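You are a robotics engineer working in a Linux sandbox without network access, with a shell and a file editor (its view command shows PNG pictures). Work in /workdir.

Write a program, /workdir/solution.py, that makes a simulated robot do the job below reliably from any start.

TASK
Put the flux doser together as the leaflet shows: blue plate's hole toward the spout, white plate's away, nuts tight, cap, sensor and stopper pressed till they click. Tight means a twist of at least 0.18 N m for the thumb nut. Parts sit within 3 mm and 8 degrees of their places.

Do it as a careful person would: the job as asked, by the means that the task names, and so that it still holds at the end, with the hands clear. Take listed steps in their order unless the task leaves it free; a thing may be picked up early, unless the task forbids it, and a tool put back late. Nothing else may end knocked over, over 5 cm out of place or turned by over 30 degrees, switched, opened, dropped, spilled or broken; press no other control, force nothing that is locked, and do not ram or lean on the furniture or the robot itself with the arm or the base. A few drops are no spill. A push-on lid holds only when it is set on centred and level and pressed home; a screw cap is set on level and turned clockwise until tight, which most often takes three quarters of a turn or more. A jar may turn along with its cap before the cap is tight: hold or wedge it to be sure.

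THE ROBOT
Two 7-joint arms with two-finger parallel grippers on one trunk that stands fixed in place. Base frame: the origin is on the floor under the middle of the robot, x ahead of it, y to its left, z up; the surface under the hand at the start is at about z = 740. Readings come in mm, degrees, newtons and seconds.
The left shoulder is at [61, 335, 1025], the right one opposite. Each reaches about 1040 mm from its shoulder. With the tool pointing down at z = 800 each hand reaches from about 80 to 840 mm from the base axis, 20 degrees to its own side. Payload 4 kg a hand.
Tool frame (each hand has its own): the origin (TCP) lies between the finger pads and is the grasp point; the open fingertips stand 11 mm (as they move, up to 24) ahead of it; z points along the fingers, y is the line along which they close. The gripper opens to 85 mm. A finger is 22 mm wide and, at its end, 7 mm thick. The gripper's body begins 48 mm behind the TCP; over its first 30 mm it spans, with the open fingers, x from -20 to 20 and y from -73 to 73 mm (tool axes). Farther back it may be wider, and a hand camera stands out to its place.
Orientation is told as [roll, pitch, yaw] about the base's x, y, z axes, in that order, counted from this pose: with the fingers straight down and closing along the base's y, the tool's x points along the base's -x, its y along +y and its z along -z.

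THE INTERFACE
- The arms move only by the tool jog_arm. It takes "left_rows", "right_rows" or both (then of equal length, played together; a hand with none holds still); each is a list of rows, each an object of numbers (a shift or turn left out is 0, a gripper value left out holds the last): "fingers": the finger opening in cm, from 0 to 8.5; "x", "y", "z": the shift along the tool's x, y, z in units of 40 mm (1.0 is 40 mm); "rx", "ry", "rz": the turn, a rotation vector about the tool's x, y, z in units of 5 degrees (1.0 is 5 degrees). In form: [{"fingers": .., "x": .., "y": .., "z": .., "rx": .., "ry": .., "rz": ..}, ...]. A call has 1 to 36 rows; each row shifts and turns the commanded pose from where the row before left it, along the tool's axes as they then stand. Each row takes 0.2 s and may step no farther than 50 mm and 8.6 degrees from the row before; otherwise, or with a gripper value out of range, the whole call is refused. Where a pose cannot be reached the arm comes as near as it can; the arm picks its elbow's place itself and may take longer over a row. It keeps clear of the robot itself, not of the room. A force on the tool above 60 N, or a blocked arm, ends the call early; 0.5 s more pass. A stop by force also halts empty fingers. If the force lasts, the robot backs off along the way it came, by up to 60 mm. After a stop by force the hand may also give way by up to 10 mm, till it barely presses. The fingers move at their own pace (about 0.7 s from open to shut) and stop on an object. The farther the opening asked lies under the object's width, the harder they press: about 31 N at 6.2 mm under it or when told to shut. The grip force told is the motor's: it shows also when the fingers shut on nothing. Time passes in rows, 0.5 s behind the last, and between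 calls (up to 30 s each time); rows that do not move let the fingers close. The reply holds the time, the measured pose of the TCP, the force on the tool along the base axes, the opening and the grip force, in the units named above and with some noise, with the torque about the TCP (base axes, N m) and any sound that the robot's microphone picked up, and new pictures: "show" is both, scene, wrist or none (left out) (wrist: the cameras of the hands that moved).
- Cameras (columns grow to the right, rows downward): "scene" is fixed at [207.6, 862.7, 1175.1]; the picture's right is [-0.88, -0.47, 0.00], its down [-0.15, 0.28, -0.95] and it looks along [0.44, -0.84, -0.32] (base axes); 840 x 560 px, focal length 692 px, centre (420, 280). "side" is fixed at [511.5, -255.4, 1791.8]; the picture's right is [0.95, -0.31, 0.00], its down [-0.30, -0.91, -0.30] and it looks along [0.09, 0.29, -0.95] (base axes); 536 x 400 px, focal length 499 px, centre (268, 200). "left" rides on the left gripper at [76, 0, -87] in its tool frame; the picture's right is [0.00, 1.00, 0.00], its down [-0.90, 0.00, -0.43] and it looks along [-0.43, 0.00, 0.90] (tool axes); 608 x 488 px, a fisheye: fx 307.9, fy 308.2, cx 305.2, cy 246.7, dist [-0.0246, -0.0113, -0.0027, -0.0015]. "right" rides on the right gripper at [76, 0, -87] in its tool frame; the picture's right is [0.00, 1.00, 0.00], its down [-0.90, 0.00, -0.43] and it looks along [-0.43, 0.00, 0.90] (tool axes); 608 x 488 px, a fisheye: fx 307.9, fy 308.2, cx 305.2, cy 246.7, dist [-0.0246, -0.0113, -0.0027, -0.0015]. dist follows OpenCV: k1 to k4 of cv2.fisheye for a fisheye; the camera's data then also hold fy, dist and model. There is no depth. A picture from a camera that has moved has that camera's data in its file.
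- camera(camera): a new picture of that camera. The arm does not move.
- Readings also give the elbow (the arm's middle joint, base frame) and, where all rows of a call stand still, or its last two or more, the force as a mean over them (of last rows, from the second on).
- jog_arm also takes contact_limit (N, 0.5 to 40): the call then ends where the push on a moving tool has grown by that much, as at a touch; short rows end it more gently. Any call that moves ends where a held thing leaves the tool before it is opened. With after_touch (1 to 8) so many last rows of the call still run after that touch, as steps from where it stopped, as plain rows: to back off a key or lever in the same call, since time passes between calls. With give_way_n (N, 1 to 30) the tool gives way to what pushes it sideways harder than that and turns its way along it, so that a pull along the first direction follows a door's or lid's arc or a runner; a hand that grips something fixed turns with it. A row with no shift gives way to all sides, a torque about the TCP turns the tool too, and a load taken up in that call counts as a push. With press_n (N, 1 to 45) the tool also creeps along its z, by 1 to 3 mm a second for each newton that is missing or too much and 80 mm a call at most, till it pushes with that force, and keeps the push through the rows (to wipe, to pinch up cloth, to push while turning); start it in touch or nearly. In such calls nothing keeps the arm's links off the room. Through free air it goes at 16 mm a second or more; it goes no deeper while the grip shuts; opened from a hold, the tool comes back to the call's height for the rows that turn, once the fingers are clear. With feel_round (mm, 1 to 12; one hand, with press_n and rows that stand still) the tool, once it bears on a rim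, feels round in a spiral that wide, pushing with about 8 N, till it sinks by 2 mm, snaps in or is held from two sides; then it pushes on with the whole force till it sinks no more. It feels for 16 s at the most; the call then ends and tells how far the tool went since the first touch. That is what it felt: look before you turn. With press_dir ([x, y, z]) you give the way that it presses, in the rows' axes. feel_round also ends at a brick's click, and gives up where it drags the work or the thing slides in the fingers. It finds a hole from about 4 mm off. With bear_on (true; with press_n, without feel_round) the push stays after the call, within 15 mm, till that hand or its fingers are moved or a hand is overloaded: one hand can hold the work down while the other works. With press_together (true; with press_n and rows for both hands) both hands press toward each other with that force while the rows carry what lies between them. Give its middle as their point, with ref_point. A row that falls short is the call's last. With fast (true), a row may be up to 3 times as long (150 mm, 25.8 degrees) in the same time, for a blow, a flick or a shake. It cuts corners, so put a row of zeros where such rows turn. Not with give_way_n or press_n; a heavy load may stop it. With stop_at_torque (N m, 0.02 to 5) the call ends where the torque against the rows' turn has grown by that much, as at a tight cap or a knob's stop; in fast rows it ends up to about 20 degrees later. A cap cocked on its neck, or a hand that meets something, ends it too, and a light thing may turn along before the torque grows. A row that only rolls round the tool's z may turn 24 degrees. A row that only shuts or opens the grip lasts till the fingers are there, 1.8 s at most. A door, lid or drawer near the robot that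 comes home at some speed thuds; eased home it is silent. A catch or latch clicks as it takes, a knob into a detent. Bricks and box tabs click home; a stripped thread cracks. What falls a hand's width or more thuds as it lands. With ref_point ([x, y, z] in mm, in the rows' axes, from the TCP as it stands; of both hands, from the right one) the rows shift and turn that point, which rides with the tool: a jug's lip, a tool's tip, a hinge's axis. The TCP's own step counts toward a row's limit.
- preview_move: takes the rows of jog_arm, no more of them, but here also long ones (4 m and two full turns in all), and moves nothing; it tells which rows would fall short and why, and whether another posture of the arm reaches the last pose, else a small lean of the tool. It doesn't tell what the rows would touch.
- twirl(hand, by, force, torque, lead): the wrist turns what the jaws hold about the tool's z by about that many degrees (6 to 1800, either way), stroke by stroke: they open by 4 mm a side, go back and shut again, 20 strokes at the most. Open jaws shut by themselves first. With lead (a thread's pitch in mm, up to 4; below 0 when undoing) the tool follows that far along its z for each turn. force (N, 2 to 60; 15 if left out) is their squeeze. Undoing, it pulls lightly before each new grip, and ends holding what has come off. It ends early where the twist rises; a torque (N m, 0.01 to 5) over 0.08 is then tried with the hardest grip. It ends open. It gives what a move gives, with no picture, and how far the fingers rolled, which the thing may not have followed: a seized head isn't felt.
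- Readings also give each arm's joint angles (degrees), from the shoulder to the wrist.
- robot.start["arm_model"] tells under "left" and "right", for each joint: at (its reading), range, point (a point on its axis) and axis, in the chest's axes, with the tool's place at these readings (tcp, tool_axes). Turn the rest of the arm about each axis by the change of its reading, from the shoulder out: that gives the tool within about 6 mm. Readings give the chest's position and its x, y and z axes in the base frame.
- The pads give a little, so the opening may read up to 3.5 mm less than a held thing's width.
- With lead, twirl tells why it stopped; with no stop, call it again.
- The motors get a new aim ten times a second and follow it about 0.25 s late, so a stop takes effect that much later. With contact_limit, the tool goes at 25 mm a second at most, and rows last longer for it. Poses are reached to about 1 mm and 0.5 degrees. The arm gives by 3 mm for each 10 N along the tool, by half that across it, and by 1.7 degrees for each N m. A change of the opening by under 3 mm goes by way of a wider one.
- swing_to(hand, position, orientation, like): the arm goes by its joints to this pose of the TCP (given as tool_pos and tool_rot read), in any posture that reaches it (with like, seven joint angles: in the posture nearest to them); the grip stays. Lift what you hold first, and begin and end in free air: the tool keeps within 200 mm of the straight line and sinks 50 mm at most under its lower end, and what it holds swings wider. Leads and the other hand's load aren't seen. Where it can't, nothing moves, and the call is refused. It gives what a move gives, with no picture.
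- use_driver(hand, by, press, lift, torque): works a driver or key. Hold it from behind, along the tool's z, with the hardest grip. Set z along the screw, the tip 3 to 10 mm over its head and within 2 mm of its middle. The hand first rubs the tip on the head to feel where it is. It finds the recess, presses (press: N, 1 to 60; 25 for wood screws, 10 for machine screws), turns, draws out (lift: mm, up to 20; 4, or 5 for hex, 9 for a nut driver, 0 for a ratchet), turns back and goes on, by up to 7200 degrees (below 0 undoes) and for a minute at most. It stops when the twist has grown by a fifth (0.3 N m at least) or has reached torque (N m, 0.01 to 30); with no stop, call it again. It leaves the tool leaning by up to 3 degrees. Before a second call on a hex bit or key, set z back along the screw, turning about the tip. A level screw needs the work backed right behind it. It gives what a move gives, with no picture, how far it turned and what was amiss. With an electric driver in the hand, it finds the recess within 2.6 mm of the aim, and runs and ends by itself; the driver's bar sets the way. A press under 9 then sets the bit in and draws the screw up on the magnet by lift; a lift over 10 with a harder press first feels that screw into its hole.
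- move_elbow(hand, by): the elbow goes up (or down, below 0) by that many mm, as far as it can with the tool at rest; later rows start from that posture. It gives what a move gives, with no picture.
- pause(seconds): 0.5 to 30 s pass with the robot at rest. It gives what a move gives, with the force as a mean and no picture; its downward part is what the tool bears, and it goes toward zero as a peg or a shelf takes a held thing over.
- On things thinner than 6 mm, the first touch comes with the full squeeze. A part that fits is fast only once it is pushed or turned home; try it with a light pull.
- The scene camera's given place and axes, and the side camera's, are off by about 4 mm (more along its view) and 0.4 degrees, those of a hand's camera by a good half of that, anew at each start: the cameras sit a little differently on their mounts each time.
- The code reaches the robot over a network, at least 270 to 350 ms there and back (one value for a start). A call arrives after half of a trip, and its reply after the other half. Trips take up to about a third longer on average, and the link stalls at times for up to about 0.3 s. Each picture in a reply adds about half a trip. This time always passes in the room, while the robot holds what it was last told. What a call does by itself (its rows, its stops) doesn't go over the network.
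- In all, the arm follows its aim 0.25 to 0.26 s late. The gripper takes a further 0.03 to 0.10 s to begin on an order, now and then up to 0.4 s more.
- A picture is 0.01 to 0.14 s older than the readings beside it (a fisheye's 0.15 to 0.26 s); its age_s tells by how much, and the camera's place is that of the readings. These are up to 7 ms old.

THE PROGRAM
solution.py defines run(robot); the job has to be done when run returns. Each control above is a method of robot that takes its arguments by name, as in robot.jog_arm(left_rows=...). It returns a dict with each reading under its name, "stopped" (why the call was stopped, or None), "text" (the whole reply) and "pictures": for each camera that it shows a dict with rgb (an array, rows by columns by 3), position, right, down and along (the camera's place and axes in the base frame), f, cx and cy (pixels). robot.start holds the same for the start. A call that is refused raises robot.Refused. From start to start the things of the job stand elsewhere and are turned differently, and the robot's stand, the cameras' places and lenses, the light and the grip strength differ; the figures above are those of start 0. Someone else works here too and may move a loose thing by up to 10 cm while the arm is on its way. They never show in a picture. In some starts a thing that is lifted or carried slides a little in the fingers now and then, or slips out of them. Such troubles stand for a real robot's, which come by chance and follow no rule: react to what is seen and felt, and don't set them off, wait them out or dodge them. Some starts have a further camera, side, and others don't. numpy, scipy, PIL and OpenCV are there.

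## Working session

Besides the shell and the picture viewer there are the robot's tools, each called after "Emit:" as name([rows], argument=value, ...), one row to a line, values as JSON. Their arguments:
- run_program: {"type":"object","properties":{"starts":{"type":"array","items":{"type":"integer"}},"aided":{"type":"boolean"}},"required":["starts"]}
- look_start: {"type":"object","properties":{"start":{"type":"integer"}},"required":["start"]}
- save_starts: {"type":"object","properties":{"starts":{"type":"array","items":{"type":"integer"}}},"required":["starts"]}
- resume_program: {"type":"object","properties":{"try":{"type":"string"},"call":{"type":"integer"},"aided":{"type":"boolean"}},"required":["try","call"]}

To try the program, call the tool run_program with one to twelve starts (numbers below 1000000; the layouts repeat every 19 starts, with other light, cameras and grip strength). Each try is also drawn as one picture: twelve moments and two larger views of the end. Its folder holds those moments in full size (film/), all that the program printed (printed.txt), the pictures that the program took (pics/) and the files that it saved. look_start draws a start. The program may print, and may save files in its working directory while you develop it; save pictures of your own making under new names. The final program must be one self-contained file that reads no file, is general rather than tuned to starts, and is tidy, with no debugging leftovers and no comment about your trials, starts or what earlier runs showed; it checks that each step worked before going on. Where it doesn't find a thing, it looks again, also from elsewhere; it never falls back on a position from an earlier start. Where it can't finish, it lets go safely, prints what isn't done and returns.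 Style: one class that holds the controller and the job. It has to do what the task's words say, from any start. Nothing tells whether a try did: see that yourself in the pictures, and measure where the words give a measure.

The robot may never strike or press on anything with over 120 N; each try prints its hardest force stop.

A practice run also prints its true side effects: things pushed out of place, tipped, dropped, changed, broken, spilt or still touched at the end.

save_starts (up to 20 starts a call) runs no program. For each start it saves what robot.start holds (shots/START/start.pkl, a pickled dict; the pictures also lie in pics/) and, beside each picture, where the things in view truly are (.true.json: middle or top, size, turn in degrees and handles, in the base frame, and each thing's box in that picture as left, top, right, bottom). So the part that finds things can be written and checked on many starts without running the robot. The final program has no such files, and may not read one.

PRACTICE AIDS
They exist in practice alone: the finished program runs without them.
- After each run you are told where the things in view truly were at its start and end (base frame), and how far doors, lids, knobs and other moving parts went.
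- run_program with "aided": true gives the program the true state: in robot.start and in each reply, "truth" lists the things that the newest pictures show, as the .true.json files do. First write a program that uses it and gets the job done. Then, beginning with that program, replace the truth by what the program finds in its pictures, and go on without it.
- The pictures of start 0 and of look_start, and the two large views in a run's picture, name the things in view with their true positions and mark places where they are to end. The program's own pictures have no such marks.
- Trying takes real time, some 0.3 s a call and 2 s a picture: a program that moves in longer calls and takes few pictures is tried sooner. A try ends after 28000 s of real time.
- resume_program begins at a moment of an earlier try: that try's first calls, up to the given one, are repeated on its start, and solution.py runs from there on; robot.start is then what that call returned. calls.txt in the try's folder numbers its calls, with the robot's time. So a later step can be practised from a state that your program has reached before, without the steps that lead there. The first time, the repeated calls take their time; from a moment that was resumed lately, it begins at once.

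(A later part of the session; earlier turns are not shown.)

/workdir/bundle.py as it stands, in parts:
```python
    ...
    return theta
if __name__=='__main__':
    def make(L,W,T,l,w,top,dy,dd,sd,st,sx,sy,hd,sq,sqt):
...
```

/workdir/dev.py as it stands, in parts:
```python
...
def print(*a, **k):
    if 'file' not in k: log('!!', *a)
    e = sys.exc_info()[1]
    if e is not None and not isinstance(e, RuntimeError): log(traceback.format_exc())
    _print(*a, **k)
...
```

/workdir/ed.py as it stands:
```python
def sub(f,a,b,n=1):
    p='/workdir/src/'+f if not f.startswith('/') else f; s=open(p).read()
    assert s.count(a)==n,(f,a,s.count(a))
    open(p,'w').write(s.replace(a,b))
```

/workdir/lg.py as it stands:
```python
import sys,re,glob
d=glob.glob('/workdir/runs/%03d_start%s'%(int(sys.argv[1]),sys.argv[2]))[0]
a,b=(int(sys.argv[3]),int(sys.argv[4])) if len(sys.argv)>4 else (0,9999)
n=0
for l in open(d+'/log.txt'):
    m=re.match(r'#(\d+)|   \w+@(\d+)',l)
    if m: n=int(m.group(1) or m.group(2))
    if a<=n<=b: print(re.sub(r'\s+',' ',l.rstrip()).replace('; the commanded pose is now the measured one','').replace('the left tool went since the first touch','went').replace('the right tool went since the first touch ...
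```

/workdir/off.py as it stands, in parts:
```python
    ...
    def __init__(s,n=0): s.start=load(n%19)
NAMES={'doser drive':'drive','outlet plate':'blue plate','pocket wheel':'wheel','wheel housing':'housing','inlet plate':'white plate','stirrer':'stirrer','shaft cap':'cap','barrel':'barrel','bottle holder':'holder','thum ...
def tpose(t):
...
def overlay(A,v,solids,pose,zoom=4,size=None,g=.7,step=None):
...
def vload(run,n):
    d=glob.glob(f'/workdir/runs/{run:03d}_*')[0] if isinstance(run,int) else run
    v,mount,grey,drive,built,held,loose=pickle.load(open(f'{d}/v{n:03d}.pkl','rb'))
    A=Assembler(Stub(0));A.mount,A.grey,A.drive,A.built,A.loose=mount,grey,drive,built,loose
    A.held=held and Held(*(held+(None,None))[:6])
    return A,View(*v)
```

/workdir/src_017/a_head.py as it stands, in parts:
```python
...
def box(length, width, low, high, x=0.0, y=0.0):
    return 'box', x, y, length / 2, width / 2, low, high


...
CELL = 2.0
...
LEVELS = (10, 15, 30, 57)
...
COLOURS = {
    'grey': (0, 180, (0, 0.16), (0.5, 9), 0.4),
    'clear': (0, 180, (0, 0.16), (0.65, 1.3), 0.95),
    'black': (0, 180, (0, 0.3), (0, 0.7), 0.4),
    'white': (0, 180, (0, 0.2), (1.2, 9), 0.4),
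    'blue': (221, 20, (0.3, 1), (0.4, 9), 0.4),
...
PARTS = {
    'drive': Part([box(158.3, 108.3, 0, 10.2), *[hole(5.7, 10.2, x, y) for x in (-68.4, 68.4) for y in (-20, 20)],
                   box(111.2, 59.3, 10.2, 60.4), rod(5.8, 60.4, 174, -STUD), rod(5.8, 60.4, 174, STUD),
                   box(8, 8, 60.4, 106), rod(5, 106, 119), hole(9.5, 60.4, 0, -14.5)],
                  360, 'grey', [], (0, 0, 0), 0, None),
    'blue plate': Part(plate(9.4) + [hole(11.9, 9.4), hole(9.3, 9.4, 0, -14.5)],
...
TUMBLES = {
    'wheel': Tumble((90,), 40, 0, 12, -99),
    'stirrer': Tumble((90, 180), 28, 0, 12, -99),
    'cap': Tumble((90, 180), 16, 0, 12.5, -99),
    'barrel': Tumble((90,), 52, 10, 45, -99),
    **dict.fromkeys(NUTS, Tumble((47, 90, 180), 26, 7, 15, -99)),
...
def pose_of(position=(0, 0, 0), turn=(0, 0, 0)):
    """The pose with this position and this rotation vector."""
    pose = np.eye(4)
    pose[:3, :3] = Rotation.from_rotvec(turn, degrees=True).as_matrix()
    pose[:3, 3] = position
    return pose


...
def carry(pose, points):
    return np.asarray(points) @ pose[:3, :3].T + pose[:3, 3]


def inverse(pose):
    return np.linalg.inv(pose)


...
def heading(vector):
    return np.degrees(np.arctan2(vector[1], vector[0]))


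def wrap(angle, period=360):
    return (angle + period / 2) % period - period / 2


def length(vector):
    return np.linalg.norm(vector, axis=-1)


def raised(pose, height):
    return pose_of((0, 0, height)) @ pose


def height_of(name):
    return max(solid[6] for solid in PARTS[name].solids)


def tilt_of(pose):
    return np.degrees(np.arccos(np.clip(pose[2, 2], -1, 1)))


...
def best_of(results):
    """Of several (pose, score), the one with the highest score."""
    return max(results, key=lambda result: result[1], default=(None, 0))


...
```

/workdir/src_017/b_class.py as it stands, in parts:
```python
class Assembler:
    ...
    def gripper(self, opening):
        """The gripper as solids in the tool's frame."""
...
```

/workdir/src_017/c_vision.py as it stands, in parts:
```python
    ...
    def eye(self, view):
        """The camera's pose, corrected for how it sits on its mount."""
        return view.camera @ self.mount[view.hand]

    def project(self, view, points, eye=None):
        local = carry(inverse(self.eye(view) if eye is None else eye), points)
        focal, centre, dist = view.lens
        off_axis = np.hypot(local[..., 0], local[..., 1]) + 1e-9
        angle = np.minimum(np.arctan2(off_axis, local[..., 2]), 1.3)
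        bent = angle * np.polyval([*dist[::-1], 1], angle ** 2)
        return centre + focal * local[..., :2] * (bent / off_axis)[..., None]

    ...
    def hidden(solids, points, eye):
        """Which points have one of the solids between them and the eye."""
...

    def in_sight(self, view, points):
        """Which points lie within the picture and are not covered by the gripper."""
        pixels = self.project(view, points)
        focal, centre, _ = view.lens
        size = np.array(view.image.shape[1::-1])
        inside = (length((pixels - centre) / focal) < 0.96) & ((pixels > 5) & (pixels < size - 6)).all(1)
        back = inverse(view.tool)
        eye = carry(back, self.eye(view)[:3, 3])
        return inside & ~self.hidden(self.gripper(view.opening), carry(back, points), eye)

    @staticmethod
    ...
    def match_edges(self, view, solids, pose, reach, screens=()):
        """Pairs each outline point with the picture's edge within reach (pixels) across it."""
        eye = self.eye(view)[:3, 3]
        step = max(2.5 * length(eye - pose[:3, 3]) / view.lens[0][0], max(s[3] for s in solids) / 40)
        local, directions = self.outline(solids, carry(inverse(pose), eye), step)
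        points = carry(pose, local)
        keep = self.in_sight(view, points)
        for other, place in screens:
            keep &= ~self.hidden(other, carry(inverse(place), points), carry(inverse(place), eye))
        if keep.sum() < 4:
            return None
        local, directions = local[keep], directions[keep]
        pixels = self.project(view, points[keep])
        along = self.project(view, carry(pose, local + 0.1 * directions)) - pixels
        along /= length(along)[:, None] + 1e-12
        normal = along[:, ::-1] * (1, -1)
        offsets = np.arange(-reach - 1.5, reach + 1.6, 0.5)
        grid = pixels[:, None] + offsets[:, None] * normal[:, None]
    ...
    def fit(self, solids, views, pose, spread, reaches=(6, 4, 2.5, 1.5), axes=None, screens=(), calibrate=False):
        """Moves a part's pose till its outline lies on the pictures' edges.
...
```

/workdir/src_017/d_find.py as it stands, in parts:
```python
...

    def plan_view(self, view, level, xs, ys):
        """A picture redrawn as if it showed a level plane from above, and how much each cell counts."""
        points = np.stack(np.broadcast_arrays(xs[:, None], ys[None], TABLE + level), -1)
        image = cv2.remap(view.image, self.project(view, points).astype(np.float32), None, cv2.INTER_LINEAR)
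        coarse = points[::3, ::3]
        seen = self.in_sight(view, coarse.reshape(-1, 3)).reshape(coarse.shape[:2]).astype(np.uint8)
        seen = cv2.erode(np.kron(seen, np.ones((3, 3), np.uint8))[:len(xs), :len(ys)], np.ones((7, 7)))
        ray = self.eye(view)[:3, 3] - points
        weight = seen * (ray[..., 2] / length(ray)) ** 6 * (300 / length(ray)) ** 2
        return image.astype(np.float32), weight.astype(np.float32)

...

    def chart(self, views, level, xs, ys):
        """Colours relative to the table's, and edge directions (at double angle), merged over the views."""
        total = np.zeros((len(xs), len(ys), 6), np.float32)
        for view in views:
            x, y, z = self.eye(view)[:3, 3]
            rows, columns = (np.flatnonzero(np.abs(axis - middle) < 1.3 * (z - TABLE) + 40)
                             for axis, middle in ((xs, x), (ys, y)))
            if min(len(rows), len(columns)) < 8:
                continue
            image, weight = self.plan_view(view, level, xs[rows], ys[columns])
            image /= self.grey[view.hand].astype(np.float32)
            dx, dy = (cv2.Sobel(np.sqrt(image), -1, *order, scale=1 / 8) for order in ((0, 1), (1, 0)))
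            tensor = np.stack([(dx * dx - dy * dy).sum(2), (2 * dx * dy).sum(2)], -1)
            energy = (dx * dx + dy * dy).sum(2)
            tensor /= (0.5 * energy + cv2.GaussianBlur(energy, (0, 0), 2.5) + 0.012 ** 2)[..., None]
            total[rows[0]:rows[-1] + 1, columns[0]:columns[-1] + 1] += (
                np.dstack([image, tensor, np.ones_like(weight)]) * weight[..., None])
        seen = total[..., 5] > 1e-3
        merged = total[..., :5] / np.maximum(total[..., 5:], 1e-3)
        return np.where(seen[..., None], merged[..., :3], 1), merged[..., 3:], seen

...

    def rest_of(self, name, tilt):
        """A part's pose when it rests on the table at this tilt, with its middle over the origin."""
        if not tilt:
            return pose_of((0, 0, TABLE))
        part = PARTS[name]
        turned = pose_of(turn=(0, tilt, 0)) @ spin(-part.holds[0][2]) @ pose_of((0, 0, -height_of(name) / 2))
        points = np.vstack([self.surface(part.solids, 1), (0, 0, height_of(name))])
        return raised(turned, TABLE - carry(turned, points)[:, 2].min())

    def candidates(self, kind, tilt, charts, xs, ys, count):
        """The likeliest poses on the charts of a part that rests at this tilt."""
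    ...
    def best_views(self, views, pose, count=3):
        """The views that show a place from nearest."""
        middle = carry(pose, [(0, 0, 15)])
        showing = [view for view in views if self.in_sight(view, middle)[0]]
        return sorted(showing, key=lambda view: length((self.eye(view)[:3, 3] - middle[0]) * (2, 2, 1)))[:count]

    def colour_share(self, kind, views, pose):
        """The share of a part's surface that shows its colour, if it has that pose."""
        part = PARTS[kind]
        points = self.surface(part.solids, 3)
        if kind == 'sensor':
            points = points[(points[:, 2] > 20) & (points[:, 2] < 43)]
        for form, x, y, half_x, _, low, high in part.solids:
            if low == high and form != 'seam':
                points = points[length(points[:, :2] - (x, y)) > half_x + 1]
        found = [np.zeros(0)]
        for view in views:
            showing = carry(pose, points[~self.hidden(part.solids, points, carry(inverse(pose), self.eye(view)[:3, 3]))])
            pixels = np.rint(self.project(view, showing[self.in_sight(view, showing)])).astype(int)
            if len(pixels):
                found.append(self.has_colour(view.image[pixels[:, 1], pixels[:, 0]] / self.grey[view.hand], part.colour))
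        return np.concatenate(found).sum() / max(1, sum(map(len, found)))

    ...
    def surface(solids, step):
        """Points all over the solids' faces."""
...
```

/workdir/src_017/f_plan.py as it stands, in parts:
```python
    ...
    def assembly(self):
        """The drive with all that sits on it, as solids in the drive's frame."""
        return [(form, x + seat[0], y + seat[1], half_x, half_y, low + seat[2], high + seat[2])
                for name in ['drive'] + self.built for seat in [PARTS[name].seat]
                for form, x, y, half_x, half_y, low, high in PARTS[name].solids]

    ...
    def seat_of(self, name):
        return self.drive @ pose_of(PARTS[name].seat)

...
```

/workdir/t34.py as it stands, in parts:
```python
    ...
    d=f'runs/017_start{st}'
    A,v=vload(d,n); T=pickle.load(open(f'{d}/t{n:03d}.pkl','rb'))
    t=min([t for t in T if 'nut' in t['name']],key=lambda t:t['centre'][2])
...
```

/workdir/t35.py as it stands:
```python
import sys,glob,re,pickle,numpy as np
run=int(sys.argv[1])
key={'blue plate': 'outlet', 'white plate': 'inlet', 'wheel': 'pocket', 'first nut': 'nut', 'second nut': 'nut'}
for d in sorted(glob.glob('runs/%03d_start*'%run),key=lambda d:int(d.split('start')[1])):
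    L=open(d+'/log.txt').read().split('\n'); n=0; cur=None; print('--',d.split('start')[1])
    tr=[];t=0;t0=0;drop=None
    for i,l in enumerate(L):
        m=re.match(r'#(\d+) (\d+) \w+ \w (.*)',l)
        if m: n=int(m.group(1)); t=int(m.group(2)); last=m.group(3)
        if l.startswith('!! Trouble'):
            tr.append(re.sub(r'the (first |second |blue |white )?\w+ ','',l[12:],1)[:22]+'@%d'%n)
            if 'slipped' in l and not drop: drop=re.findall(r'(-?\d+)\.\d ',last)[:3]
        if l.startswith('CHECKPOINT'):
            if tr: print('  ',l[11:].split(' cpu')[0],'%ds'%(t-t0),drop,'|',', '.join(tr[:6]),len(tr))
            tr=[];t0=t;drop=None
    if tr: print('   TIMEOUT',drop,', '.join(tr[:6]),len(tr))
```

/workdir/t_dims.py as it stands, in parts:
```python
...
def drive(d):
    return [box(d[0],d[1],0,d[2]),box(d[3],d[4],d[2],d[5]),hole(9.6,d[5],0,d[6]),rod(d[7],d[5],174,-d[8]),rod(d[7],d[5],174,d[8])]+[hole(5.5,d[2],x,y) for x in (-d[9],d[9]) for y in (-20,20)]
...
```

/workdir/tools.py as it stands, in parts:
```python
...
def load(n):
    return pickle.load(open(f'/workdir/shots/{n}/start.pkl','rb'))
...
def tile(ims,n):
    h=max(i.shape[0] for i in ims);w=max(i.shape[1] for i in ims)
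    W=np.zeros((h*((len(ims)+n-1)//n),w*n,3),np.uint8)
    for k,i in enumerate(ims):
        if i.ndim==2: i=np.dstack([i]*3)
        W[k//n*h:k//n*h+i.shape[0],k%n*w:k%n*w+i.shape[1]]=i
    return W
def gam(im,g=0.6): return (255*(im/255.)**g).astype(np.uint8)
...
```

View /workdir/o.png

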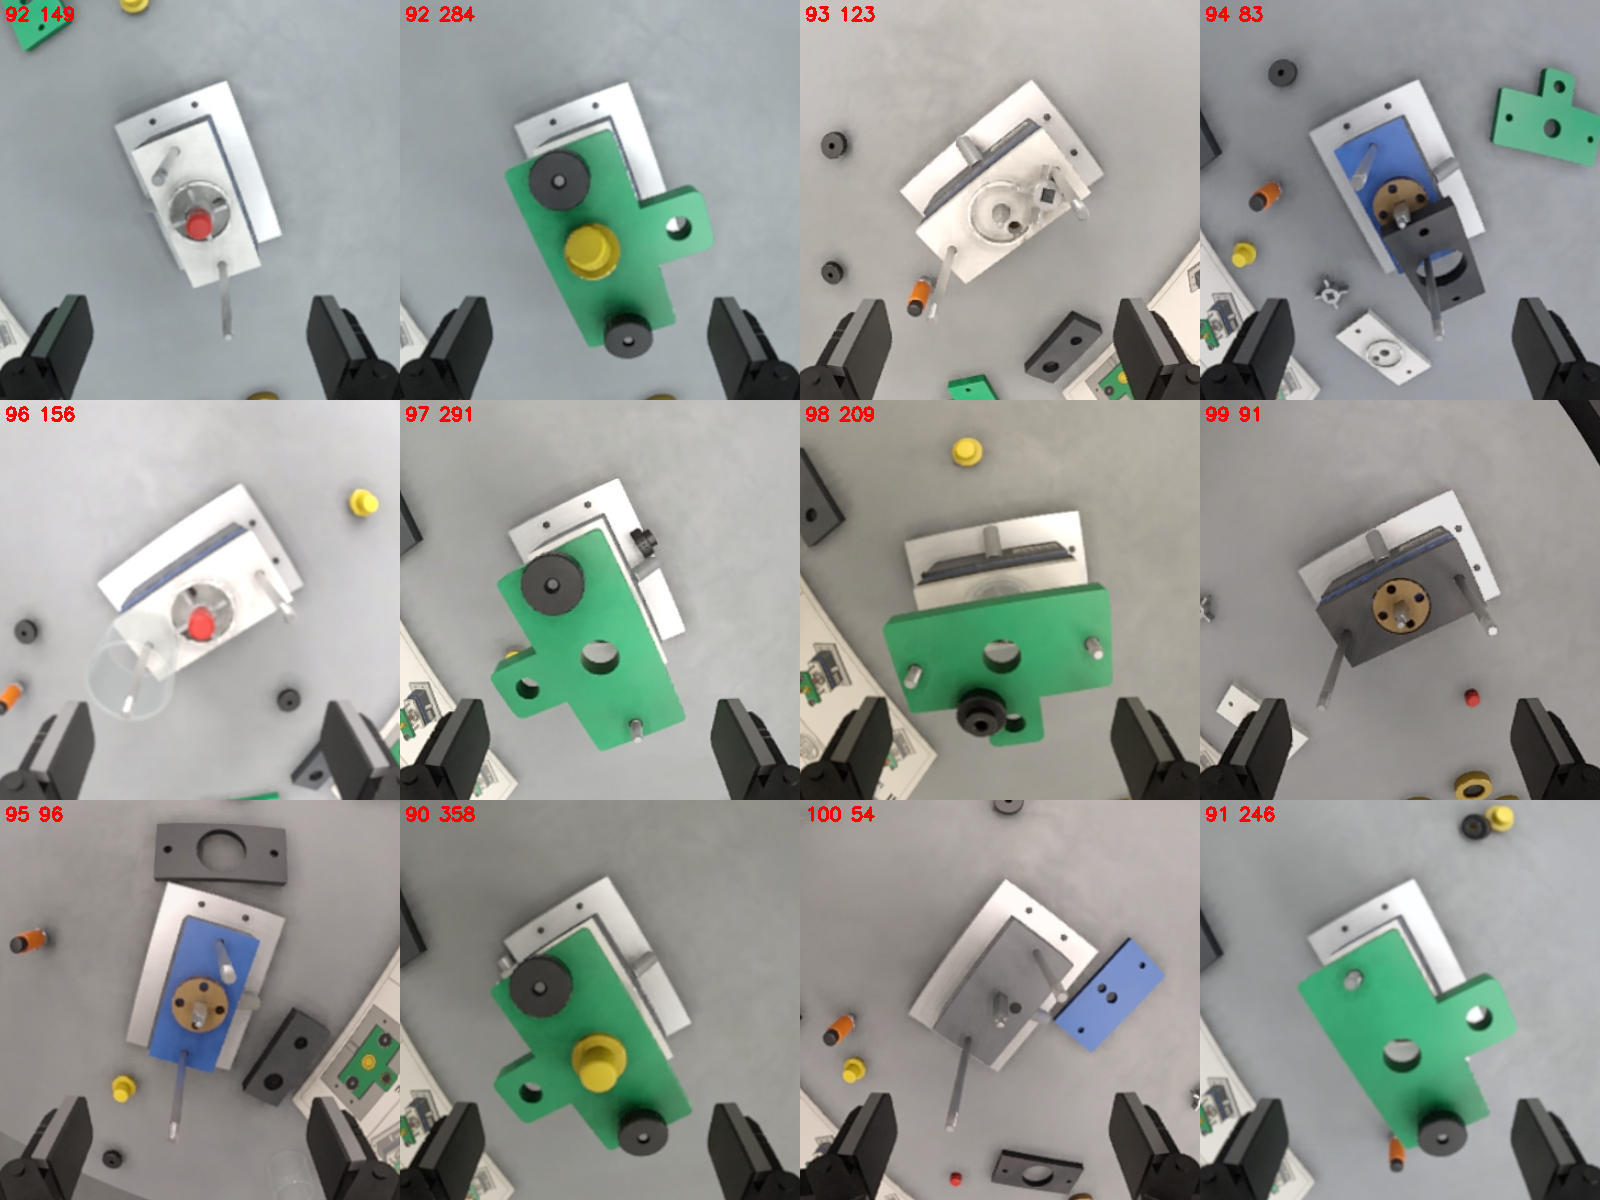

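```bash
cd /workdir && export OMP_NUM_THREADS=1 OPENBLAS_NUM_THREADS=1 && cat ed.py && cat > t37.py <<'E'
from off import *
CASES=[(92,146,'cap',152),(92,281,'stopper',330),(93,120,'stirrer',134),(93,144,'barrel',150),(94,80,'housing',90),(96,153,'barrel',166),(97,288,'second nut',330),(98,205,'first nut',246),(99,88,'housing',94),(95,92,'housing',105),(98,176,'holder',186),(90,355,'sensor',400),(100,50,'blue plate',95),(91,242,'second nut',283)]
def case(st,n0,name,n1,run=17):
    d=f'runs/{run:03d}_start{st}'
    ns=[m for m in sorted(int(f[-7:-4]) for f in glob.glob(d+'/v*.pkl')) if n0<m<=n1]
    A,_=vload(d,ns[0]); V=[vload(d,n)[1] for n in ns]; A.drive=vload(d,ns[1])[0].drive; A.held=None
    T=[t for n in ns if os.path.exists(f'{d}/t{n:03d}.pkl') for t in pickle.load(open(f'{d}/t{n:03d}.pkl','rb')) if NAMES.get(t['name'])==name.replace('second','first')]
    other=[p for k,p in A.loose.items() if 'nut' in k]+[A.seat_of(k) for k in A.built if 'nut' in k]
    T=[t for t in T if 'nut' not in name or all(length(t['centre'][:2]-p[:2,3])>6 for p in other)]
    return A,V,ns,(T[0] if T else None)
import os
if __name__=='__main__':
    for c in CASES:
        A,V,ns,t=case(*c)
        print(c,len(V),[int(length(v.camera[:2,3]-A.drive[:2,3])) for v in V][:9], t and (carry(inverse(A.drive),t['centre']).round(),t.get('tilt'),round(wrap(t['yaw']-heading(A.drive[:,0])))))
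    d='runs/017_start91'; ims=[]
    for n in (140,164,166,168,170,172,174,176,178,180,182,184,186,188):
        if os.path.exists(f'{d}/v{n:03d}.pkl'): ims.append(n)
    print(ims)
E
python3 t37.py; python3 lg.py 17 91 138 196 | grep -vE '^#' | cut -c1-150
```

```text
def sub(f,a,b,n=1):
    p='/workdir/src/'+f if not f.startswith('/') else f; s=open(p).read()
    assert s.count(a)==n,(f,a,s.count(a))
    open(p,'w').write(s.replace(a,b))
(92, 146, 'cap', 152) 2 [77, 76] (array([ -1.,  -0., 120.]), 0, 128)
(92, 281, 'stopper', 330) 20 [75, 76, 131, 250, 76, 76, 265, 215, 247] (array([ -7.,  -1., 170.]), 140, -90)
(93, 120, 'stirrer', 134) 4 [77, 76, 351, 75] (array([-31.,   4., 106.]), 20, 39)
(93, 144, 'barrel', 150) 2 [76, 75] (array([  24., -280.,   27.]), 0, 137)
(94, 80, 'housing', 90) 3 [74, 74, 163] (array([-60.,  -7.,  76.]), 22, -2)
(96, 153, 'barrel', 166) 4 [74, 75, 351, 106] (array([-48.,   4., 122.]), 0, -39)
(97, 288, 'second nut', 330) 18 [76, 76, 251, 335, 39, 118, 314, 249, 258] (array([ 19., -51.,  25.]), 90, 8)
(98, 205, 'first nut', 246) 17 [76, 76, 118, 245, 78, 93, 405, 342, 333] (array([ 15.,  27., 171.]), 180, -124)
(99, 88, 'housing', 94) 2 [76, 76] (array([ 0.,  0., 78.]), 0, 0)
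(95, 92, 'housing', 105) 4 [73, 76, 92, 66] (array([117.,  19.,  12.]), 167, 106)
(98, 176, 'holder', 186) 3 [75, 302, 453] (array([ 128., -182.,   17.]), 13, -66)
(90, 355, 'sensor', 400) 20 [74, 76, 77, 223, 63, 100, 74, 111, 44] (array([40., 65., 10.]), 93, -96)
(100, 50, 'blue plate', 95) 19 [77, 76, 225, 76, 84, 73, 151, 111, 326] (array([ 53., -95.,   5.]), 180, -3)
(91, 242, 'second nut', 283) 17 [75, 75, 207, 284, 115, 44, 316, 259, 271] (array([-99., 126.,  14.]), 143, 165)
[188]
 close@139 [-0.11 -0.13] 0.1 score 0.78 TRUE holder off [-0.5 0.9 0. ] tilt 0
!! Trouble: the holder slipped out of the fingers.
 drive@146 True [ 0.02 -0.41] -0.02 shares [0.65] 0.65 off [-0.2 0.3
 drive@148 True [0.33 0.4 ] -0.01 shares [0.63] 0.63 off [-0.6 -0.1
 seated@148 0.13 col 0.00 TRUE holder off [-185.1 97.6 -148.9] tilt 180
 detect@151 holder 0 0.00
 detect@153 holder 0 0.00
 detect@157 holder 0 0.28 [391.27 172.77] TRUE holder off [-11.9 16.5 0. ] tilt 180
 detect@159 holder 0 0.34 [373.79 204.44] TRUE holder off [-11.8 -28.8 0. ] tilt 180
 detect@185 holder 0 0.83 [365.96 205.74] TRUE holder off [0. 0.6 0. ] tilt 180
== pick holder 3.8 left [-31. 0. 22. 0. 0. 0.] at [365.96 205.74 740. ] tilt 0
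 close@188 [-0.51 -0.07] 0.0 score 0.82 TRUE holder off [0.5 0.7 0. ] tilt 180
 held@192 moved [-0.48 0.21 -0.11] [-0. 0. -0.07] shares 0.67 0.67 TRUE holder off [-0.2 -0. 0.8] tilt 180 own tilt 0.1
 drive@192 True [-0.11 -0.28] 0.04 shares [0.62] 0.62 off [-0.4 0.2
 home [565.79 63.16 910.69 -0.1 -0. 92.19]
 drive@196 True [ 0.09 -0.44] 0.03 shares [0.55] 0.55 off [-0.5 0.6
 seated@196 0.79 col 0.86 TRUE holder off [-1.1 0.3 0.1] tilt 180
CHECKPOINT holder True 196 cpu 24
== pick first nut 0.1 left [ 0. 0. 28.7 0. 0. 0. ] at [357.99 49.51 740. ] tilt 0
```

```bash
cd /workdir && export OMP_NUM_THREADS=1 OPENBLAS_NUM_THREADS=1 && cat > t38.py <<'E'
from off import *
ims=[]
for st,n,name in ((91,139,'holder'),(91,188,'holder'),(91,196,'holder'),(100,47,'blue plate'),(100,56,'blue plate'),(100,61,'blue plate')):
    d=f'runs/017_start{st}'
    A,v=vload(d,n); T=pickle.load(open(f'{d}/t{n:03d}.pkl','rb'))
    t=[t for t in T if NAMES.get(t['name'])==name][0]; print(t)
    c=A.project(v,np.array([t['centre']]))[0]; z=length(A.eye(v)[:3,3]-t['centre'])/85
    ims.append(gam(cv2.warpAffine(v.image,np.float32([[z,0,250-z*c[0]],[0,z,250-z*c[1]]]),(500,500),flags=cv2.INTER_CUBIC),.7))
cv2.imwrite('o.png',tile(ims,3)[...,::-1])
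E
python3 t38.py
```

```text
{'name': 'bottle holder', 'centre': [571.0, -179.0, 747.0], 'size': [112.0, 85.0, 14.0], 'yaw': 178.0, 'tilt': 0, 'foot_top_z': [740.0, 754.0]}
{'name': 'bottle holder', 'centre': [364.0, 191.0, 747.0], 'size': [112.0, 85.0, 14.0], 'yaw': -7.0, 'tilt': 180, 'foot_top_z': [740.0, 754.0]}
{'name': 'bottle holder', 'centre': [548.0, 93.0, 896.0], 'size': [112.0, 85.0, 14.0], 'yaw': -88.0, 'tilt': 180, 'foot_top_z': [889.0, 903.0]}
{'name': 'outlet plate', 'centre': [375.0, 158.0, 745.0], 'size': [112.0, 54.0, 10.0], 'yaw': -62.0, 'tilt': 0, 'foot_top_z': [740.0, 750.0]}
{'name': 'outlet plate', 'centre': [468.0, 97.0, 745.0], 'size': [112.0, 54.0, 10.0], 'yaw': -162.0, 'tilt': 180, 'foot_top_z': [740.0, 750.0]}
{'name': 'outlet plate', 'centre': [468.0, 97.0, 745.0], 'size': [112.0, 54.0, 10.0], 'yaw': -162.0, 'tilt': 180, 'foot_top_z': [740.0, 750.0]}
```

View /workdir/o.png

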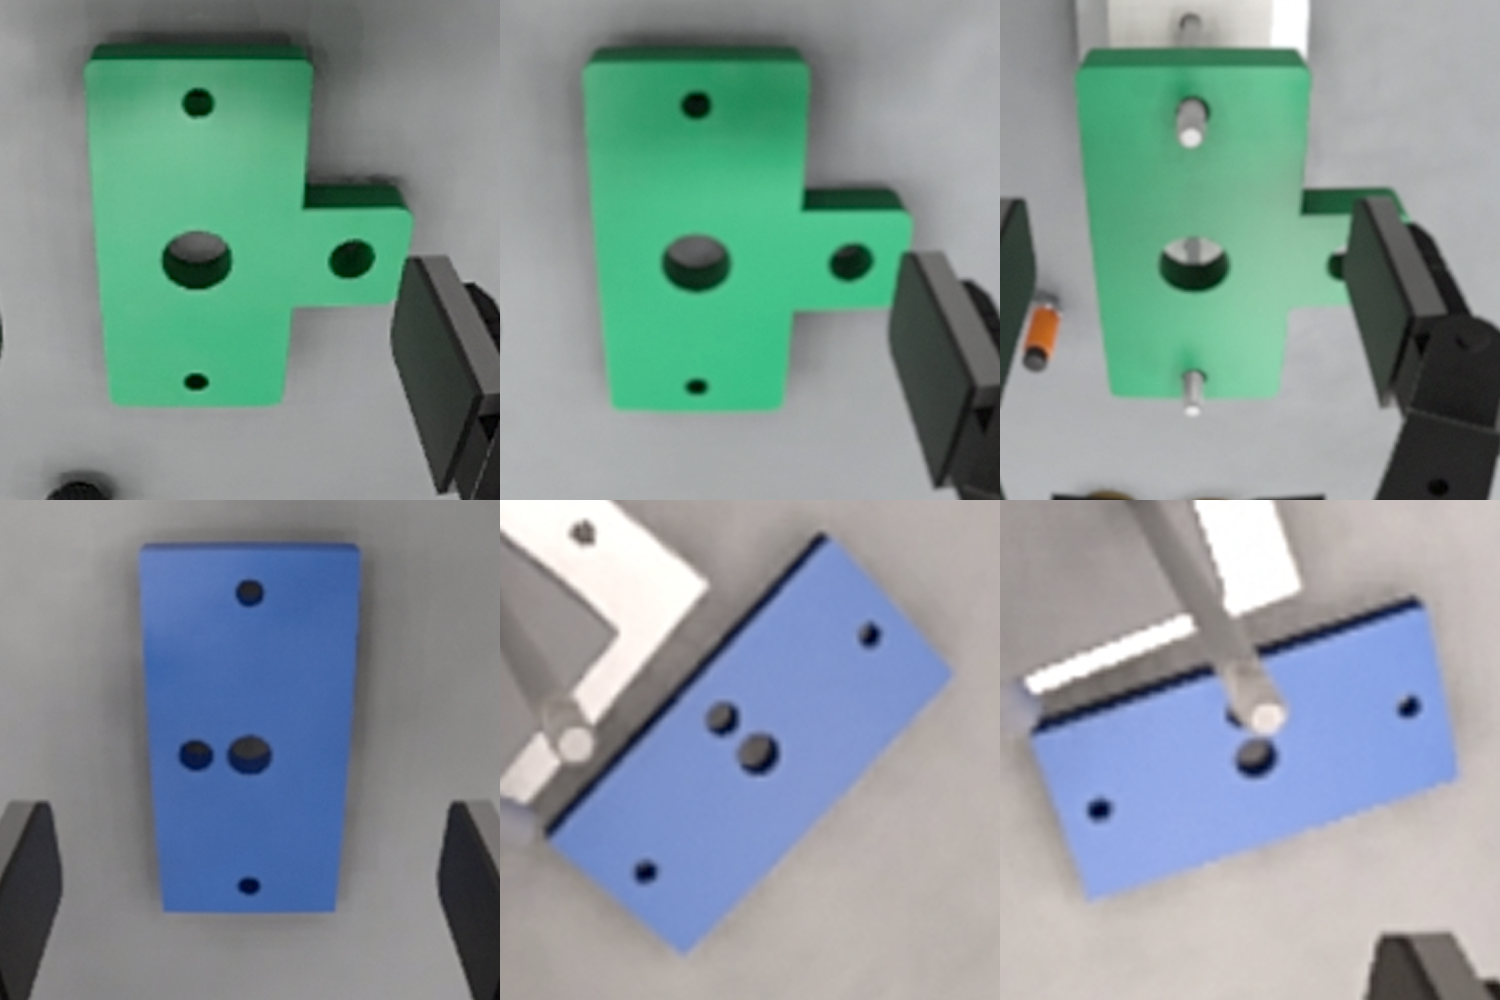

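```bash
cd /workdir && export OMP_NUM_THREADS=1 OPENBLAS_NUM_THREADS=1
python3 - <<'E'
from ed import sub
sub('c_vision.py','''    def in_sight(self, view, points):
        """Which points lie within the picture and are not covered by the gripper."""
        pixels = self.project(view, points)
        focal, centre, _ = view.lens
        size = np.array(view.image.shape[1::-1])
        inside = (length((pixels - centre) / focal) < 0.96) & ((pixels > 5) & (pixels < size - 6)).all(1)
        back = inverse(view.tool)
        eye = carry(back, self.eye(view)[:3, 3])
        return inside & ~self.hidden(self.gripper(view.opening), carry(back, points), eye)
''','''    def in_sight(self, view, points, screens=()):
        """Which points lie within the picture, covered neither by the gripper nor by the screens (solids, pose)."""
        pixels = self.project(view, points)
        focal, centre, _ = view.lens
        size = np.array(view.image.shape[1::-1])
        showing = (length((pixels - centre) / focal) < 0.96) & ((pixels > 5) & (pixels < size - 6)).all(1)
        for solids, place in [(self.gripper(view.opening), view.tool), *screens]:
            back = inverse(place)
            showing &= ~self.hidden(solids, carry(back, points), carry(back, self.eye(view)[:3, 3]))
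        return showing
''')
sub('c_vision.py','''        keep = self.in_sight(view, points)
        for other, place in screens:
            keep &= ~self.hidden(other, carry(inverse(place), points), carry(inverse(place), eye))
''','''        keep = self.in_sight(view, points, screens)
''')
E
cat > t39.py <<'E'
from t37 import *
A,v=vload('runs/017_start99',91); A2,v2=vload('runs/017_start100',56); A3,v3=vload('runs/017_start98',209); A4,v4=vload('runs/017_start95',96)
S=[box(13,30,33,56,0,-45)]
cv2.imwrite('o.png',np.hstack([overlay(a,w,S,a.drive,5,400) for a,w in ((A,v),(A2,v2),(A3,v3),(A4,v4))])[...,::-1])
E
python3 t39.py
```

```text
(no output)
```

View /workdir/o.png

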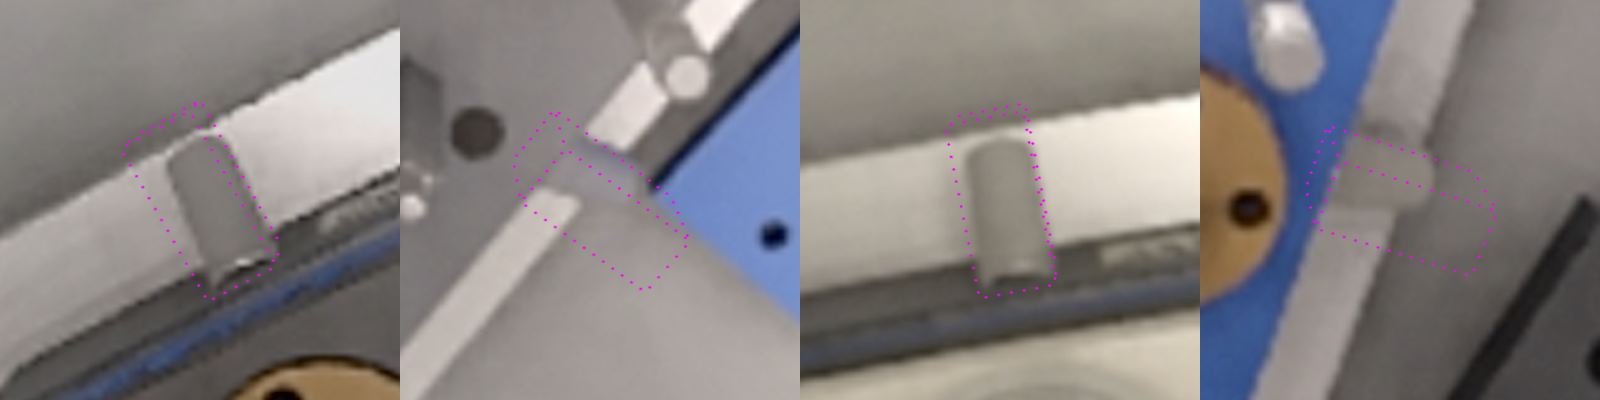

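```bash
cd /workdir && export OMP_NUM_THREADS=1 OPENBLAS_NUM_THREADS=1 && python3 - <<'E'
from ed import sub
f='d_find.py'
sub(f,'def plan_view(self, view, level, xs, ys):','def plan_view(self, view, level, xs, ys, screens):')
sub(f,'seen = self.in_sight(view, coarse.reshape(-1, 3)).reshape(coarse.shape[:2]).astype(np.uint8)','seen = self.in_sight(view, coarse.reshape(-1, 3)).reshape(coarse.shape[:2]).astype(np.uint8)')
sub(f,'''        ray = self.eye(view)[:3, 3] - points
''','''        seen &= self.in_sight(view, points.reshape(-1, 3), screens).reshape(seen.shape) if screens else 1
        ray = self.eye(view)[:3, 3] - points
''')
sub(f,'def chart(self, views, level, xs, ys):','def chart(self, views, level, xs, ys, screens=()):')
sub(f,'self.plan_view(view, level, xs[rows], ys[columns])','self.plan_view(view, level, xs[rows], ys[columns], screens)')
sub(f,'''    def rest_of(self''','''    def screens(self, name):
        """What may cover a loose part in a picture."""
        return [] if self.drive is None or name == 'drive' else [(self.assembly(), self.drive)]

    def rest_of(self''')
sub(f,'''showing[self.in_sight(view, showing)]''','''showing[self.in_sight(view, showing, self.screens(kind))]''')
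E
cat > t40.py <<'E'
from t37 import *
import sys
class B(Assembler):
    def examine_freely(self, name, views, pose, tilts=((0,0,0),)):
        part=PARTS[name]; screens=self.screens(name)
        middle=pose_of(carry(pose,(0,0,height_of(name)/2)))
        pose,share=best_of([self.fit(part.solids,views,middle@pose_of(turn=t)@inverse(middle)@pose,(5,5,5,10,10,10),(8,6,4,2.5,1.5),np.eye(4),screens) for t in tilts])
        points=carry(pose,self.surface(part.solids,3))
        showing=np.mean([self.in_sight(v,points,screens).mean() for v in views])
        col=self.colour_share(name,views,pose)
        return pose,share*min(1,col/COLOURS[part.colour][4])**2*min(1,showing/.5),share,col,showing
    def find_stray(self,name,views):
        part=PARTS[name]; grid=[np.arange(m-150,m+150,CELL) for m in self.drive[:2,3]]
        top=max(s[6] for s in self.assembly() if s[2]>30)
        guesses=[('seat',raised(self.seat_of(name),h)) for h in range(0,part.entry,8)]
        for base in (0,10,top):
            charts={l:self.chart(views,base+l,*grid,self.screens(name)) for l in LEVELS}
            for tilt in (0,*(TUMBLES[name].tilts if name in TUMBLES else ())):
                c=[p for p in self.candidates(name,tilt,charts,*grid,30) if (base==0 or length(p[:2,3]-self.drive[:2,3])<100)]
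                guesses+=[((int(base),tilt),raised(p,base)) for p in c[:4]]
        fits=sorted([(*self.examine_freely(name,self.best_views(views,g,4),g),tag) for tag,g in guesses if self.best_views(views,g)],key=lambda r:-r[1])
        T=((0,0,0),(18,0,0),(-18,0,0),(0,18,0),(0,-18,0))
        fits2=sorted([(*self.examine_freely(name,self.best_views(views,r[0],4),r[0],T),r[-1]) for r in fits[:6]],key=lambda r:-r[1])
        return fits2
if __name__=='__main__':
  for i in map(int,sys.argv[1:]):
    c=CASES[i]; A,V,ns,t=case(*c); A.__class__=B; name=c[2]
    V=[v for v in V if length(v.camera[:2,3]-A.drive[:2,3])<170 and v.opening>80][:6]
    t0=time.time(); R=A.find_stray(name,V)
    print(c,len(V),'true',carry(inverse(A.drive),t['centre']).round(),t.get('tilt'),'%.0fs'%(time.time()-t0))
    for p,s,sh,col,vis,tag in R[:4]: print('   ',tag,'%.2f sh %.2f col %.2f vis %.2f'%(s,sh,col,vis),'err',(carry(p,(0,15.5*(name=='holder'),height_of(name)/2))-t['centre']).round(),'tilt %.0f'%tilt_of(p))
E
(python3 t40.py 0 1 2 3 4 5 6 > o1.txt 2>&1 & python3 t40.py 7 8 9 11 12 13 > o2.txt 2>&1; wait); cat o1.txt o2.txt
```

```text
Traceback (most recent call last):
  File "/workdir/t40.py", line 29, in <module>
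    t0=time.time(); R=A.find_stray(name,V)
                      ~~~~~~~~~~~~^^^^^^^^
  File "/workdir/t40.py", line 14, in find_stray
    top=max(s[6] for s in self.assembly() if s[2]>30)
ValueError: max() iterable argument is empty
(98, 205, 'first nut', 246) 6 true [ 15.  27. 171.] 180 30s
    (161, 180) 0.64 sh 0.64 col 0.65 vis 1.00 err [ 0. -0.  0.] tilt 179
    (161, 0) 0.63 sh 0.63 col 0.57 vis 0.86 err [ 0. -0. -6.] tilt 1
    (0, 90) 0.39 sh 0.40 col 0.39 vis 1.00 err [   4.  -96. -156.] tilt 86
    (10, 90) 0.36 sh 0.42 col 0.71 vis 0.43 err [  65.  -25. -149.] tilt 95
Traceback (most recent call last):
  File "/workdir/t40.py", line 29, in <module>
    t0=time.time(); R=A.find_stray(name,V)
                      ~~~~~~~~~~~~^^^^^^^^
  File "/workdir/t40.py", line 14, in find_stray
    top=max(s[6] for s in self.assembly() if s[2]>30)
ValueError: max() iterable argument is empty
```

```bash
cd /workdir && export OMP_NUM_THREADS=1 OPENBLAS_NUM_THREADS=1 && sed -i 's/if s\[2\]>30/if s[3]>30/' t40.py && (python3 t40.py 0 1 2 3 4 5 6 > o1.txt 2>&1 & python3 t40.py 8 9 11 12 13 > o2.txt 2>&1; wait); cat o1.txt o2.txt
```

```text
(92, 146, 'cap', 152) 2 true [ -1.  -0. 120.] 0 9s
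    seat 0.67 sh 0.67 col 0.69 vis 0.98 err [-1. -0.  1.] tilt 1
    seat 0.67 sh 0.67 col 0.66 vis 0.98 err [-1. -1.  3.] tilt 2
    (93, 0) 0.47 sh 0.54 col 0.72 vis 0.43 err [  4.  10. -19.] tilt 14
    (93, 180) 0.42 sh 0.56 col 0.64 vis 0.38 err [  4.  10. -19.] tilt 164
(92, 281, 'stopper', 330) 6 true [ -7.  -1. 170.] 140 28s
    (161, 108) 0.57 sh 0.57 col 0.65 vis 0.90 err [-1.  0.  1.] tilt 142
    (161, 0) 0.51 sh 0.51 col 0.62 vis 0.97 err [-1. -3.  5.] tilt 34
    seat 0.30 sh 0.30 col 0.77 vis 0.79 err [ 1.  3. -2.] tilt 15
    seat 0.23 sh 0.23 col 0.63 vis 0.93 err [-0.  3.  4.] tilt 31
(93, 120, 'stirrer', 134) 2 true [-31.   4. 106.] 20 16s
    (93, 90) 0.62 sh 0.62 col 1.00 vis 1.00 err [-48.  22.   8.] tilt 84
    (93, 90) 0.58 sh 0.58 col 1.00 vis 1.00 err [-61. -16.   8.] tilt 84
    (10, 90) 0.48 sh 0.48 col 1.00 vis 1.00 err [-81. -31. -81.] tilt 91
    (10, 90) 0.45 sh 0.45 col 1.00 vis 1.00 err [-86. -46. -81.] tilt 91
(93, 144, 'barrel', 150) 2 true [  24. -280.   27.] 0 14s
    (10, 90) 0.65 sh 0.94 col 0.97 vis 0.35 err [303. -29.  11.] tilt 84
    (0, 90) 0.63 sh 0.63 col 0.99 vis 1.00 err [211.   0.  -5.] tilt 89
    (0, 90) 0.63 sh 0.63 col 0.99 vis 1.00 err [207. -11.   5.] tilt 89
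    (0, 90) 0.62 sh 0.62 col 1.00 vis 1.00 err [197. -40.  -8.] tilt 89
(94, 80, 'housing', 90) 2 true [-60.  -7.  76.] 22 13s
    (10, 0) 0.60 sh 0.63 col 0.84 vis 0.47 err [ -1.  24. -61.] tilt 8
    (0, 0) 0.59 sh 0.59 col 0.88 vis 0.52 err [ -1.  39. -73.] tilt 9
    seat 0.56 sh 0.56 col 0.42 vis 0.65 err [  4. -61.   1.] tilt 5
    (71, 0) 0.47 sh 0.47 col 0.60 vis 0.92 err [ -1. -16.   5.] tilt 19
(96, 153, 'barrel', 166) 2 true [-48.   4. 122.] 0 14s
    (0, 90) 0.66 sh 0.66 col 1.00 vis 1.00 err [-19. 122. -94.] tilt 89
    (0, 90) 0.66 sh 0.66 col 1.00 vis 1.00 err [-23. 114. -95.] tilt 89
    (0, 90) 0.65 sh 0.65 col 0.99 vis 1.00 err [-52.  64. -91.] tilt 89
    (0, 90) 0.65 sh 0.65 col 1.00 vis 1.00 err [-35.  95. -93.] tilt 89
(97, 288, 'second nut', 330) 6 true [ 19. -51.  25.] 90 29s
    (10, 47) 0.71 sh 0.71 col 0.88 vis 0.98 err [ 0. -1. -3.] tilt 87
    (10, 0) 0.52 sh 0.52 col 0.54 vis 0.95 err [ 3.  0. -7.] tilt 9
    (0, 0) 0.52 sh 0.52 col 0.55 vis 0.92 err [ 3.  0. -8.] tilt 10
    (10, 180) 0.50 sh 0.50 col 0.56 vis 1.00 err [ 4. -0. -0.] tilt 175
(99, 88, 'housing', 94) 2 true [ 0.  0. 78.] 0 14s
    (71, 0) 0.73 sh 0.73 col 0.93 vis 0.64 err [-0.  0. -2.] tilt 2
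    seat 0.73 sh 0.73 col 0.93 vis 0.64 err [-0.  0. -1.] tilt 2
    seat 0.73 sh 0.73 col 0.93 vis 0.64 err [-0.  0. -1.] tilt 2
    seat 0.70 sh 0.70 col 0.89 vis 0.83 err [-0. -0.  1.] tilt 2
(95, 92, 'housing', 105) 3 true [117.  19.  12.] 167 20s
    (0, 0) 0.83 sh 0.83 col 0.88 vis 1.00 err [ 1.  1. -0.] tilt 14
    (0, 0) 0.52 sh 0.52 col 0.58 vis 0.56 err [ 25. -44.  -4.] tilt 11
    (10, 0) 0.51 sh 0.51 col 0.51 vis 0.68 err [ 24. -44.   1.] tilt 11
    (0, 0) 0.46 sh 0.46 col 0.93 vis 0.99 err [ 160. -146.   -4.] tilt 22
(90, 355, 'sensor', 400) 6 true [40. 65. 10.] 93 33s
    (10, 90) 0.59 sh 0.59 col 0.90 vis 0.64 err [ 0.  0. -2.] tilt 94
    (0, 90) 0.51 sh 0.51 col 0.93 vis 0.58 err [-2.  0. -1.] tilt 89
    (0, 0) 0.31 sh 0.31 col 0.46 vis 0.50 err [-5. -4. 20.] tilt 11
    (10, 0) 0.29 sh 0.32 col 0.82 vis 0.47 err [-6. -2. 26.] tilt 13
(100, 50, 'blue plate', 95) 6 true [ 53. -95.   5.] 180 25s
    (0, 0) 0.89 sh 0.89 col 0.90 vis 1.00 err [-1.  1. -1.] tilt 1
    (10, 0) 0.38 sh 0.38 col 0.61 vis 0.66 err [ 35. -18.   1.] tilt 2
    (0, 0) 0.37 sh 0.37 col 0.78 vis 0.58 err [ 37. -18.  -2.] tilt 5
    (0, 0) 0.33 sh 0.33 col 0.44 vis 1.00 err [-58. -18.  -0.] tilt 1
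(91, 242, 'second nut', 283) 6 true [-99. 126.  14.] 143 29s
    (0, 47) 0.68 sh 0.68 col 0.79 vis 1.00 err [-3. -0. -7.] tilt 27
    (0, 0) 0.68 sh 0.68 col 0.84 vis 1.00 err [-3. -1. -8.] tilt 22
    (0, 180) 0.67 sh 0.67 col 0.86 vis 1.00 err [-0. -0. -1.] tilt 149
    (10, 90) 0.31 sh 0.31 col 0.40 vis 0.75 err [131.  19.  10.] tilt 90
```

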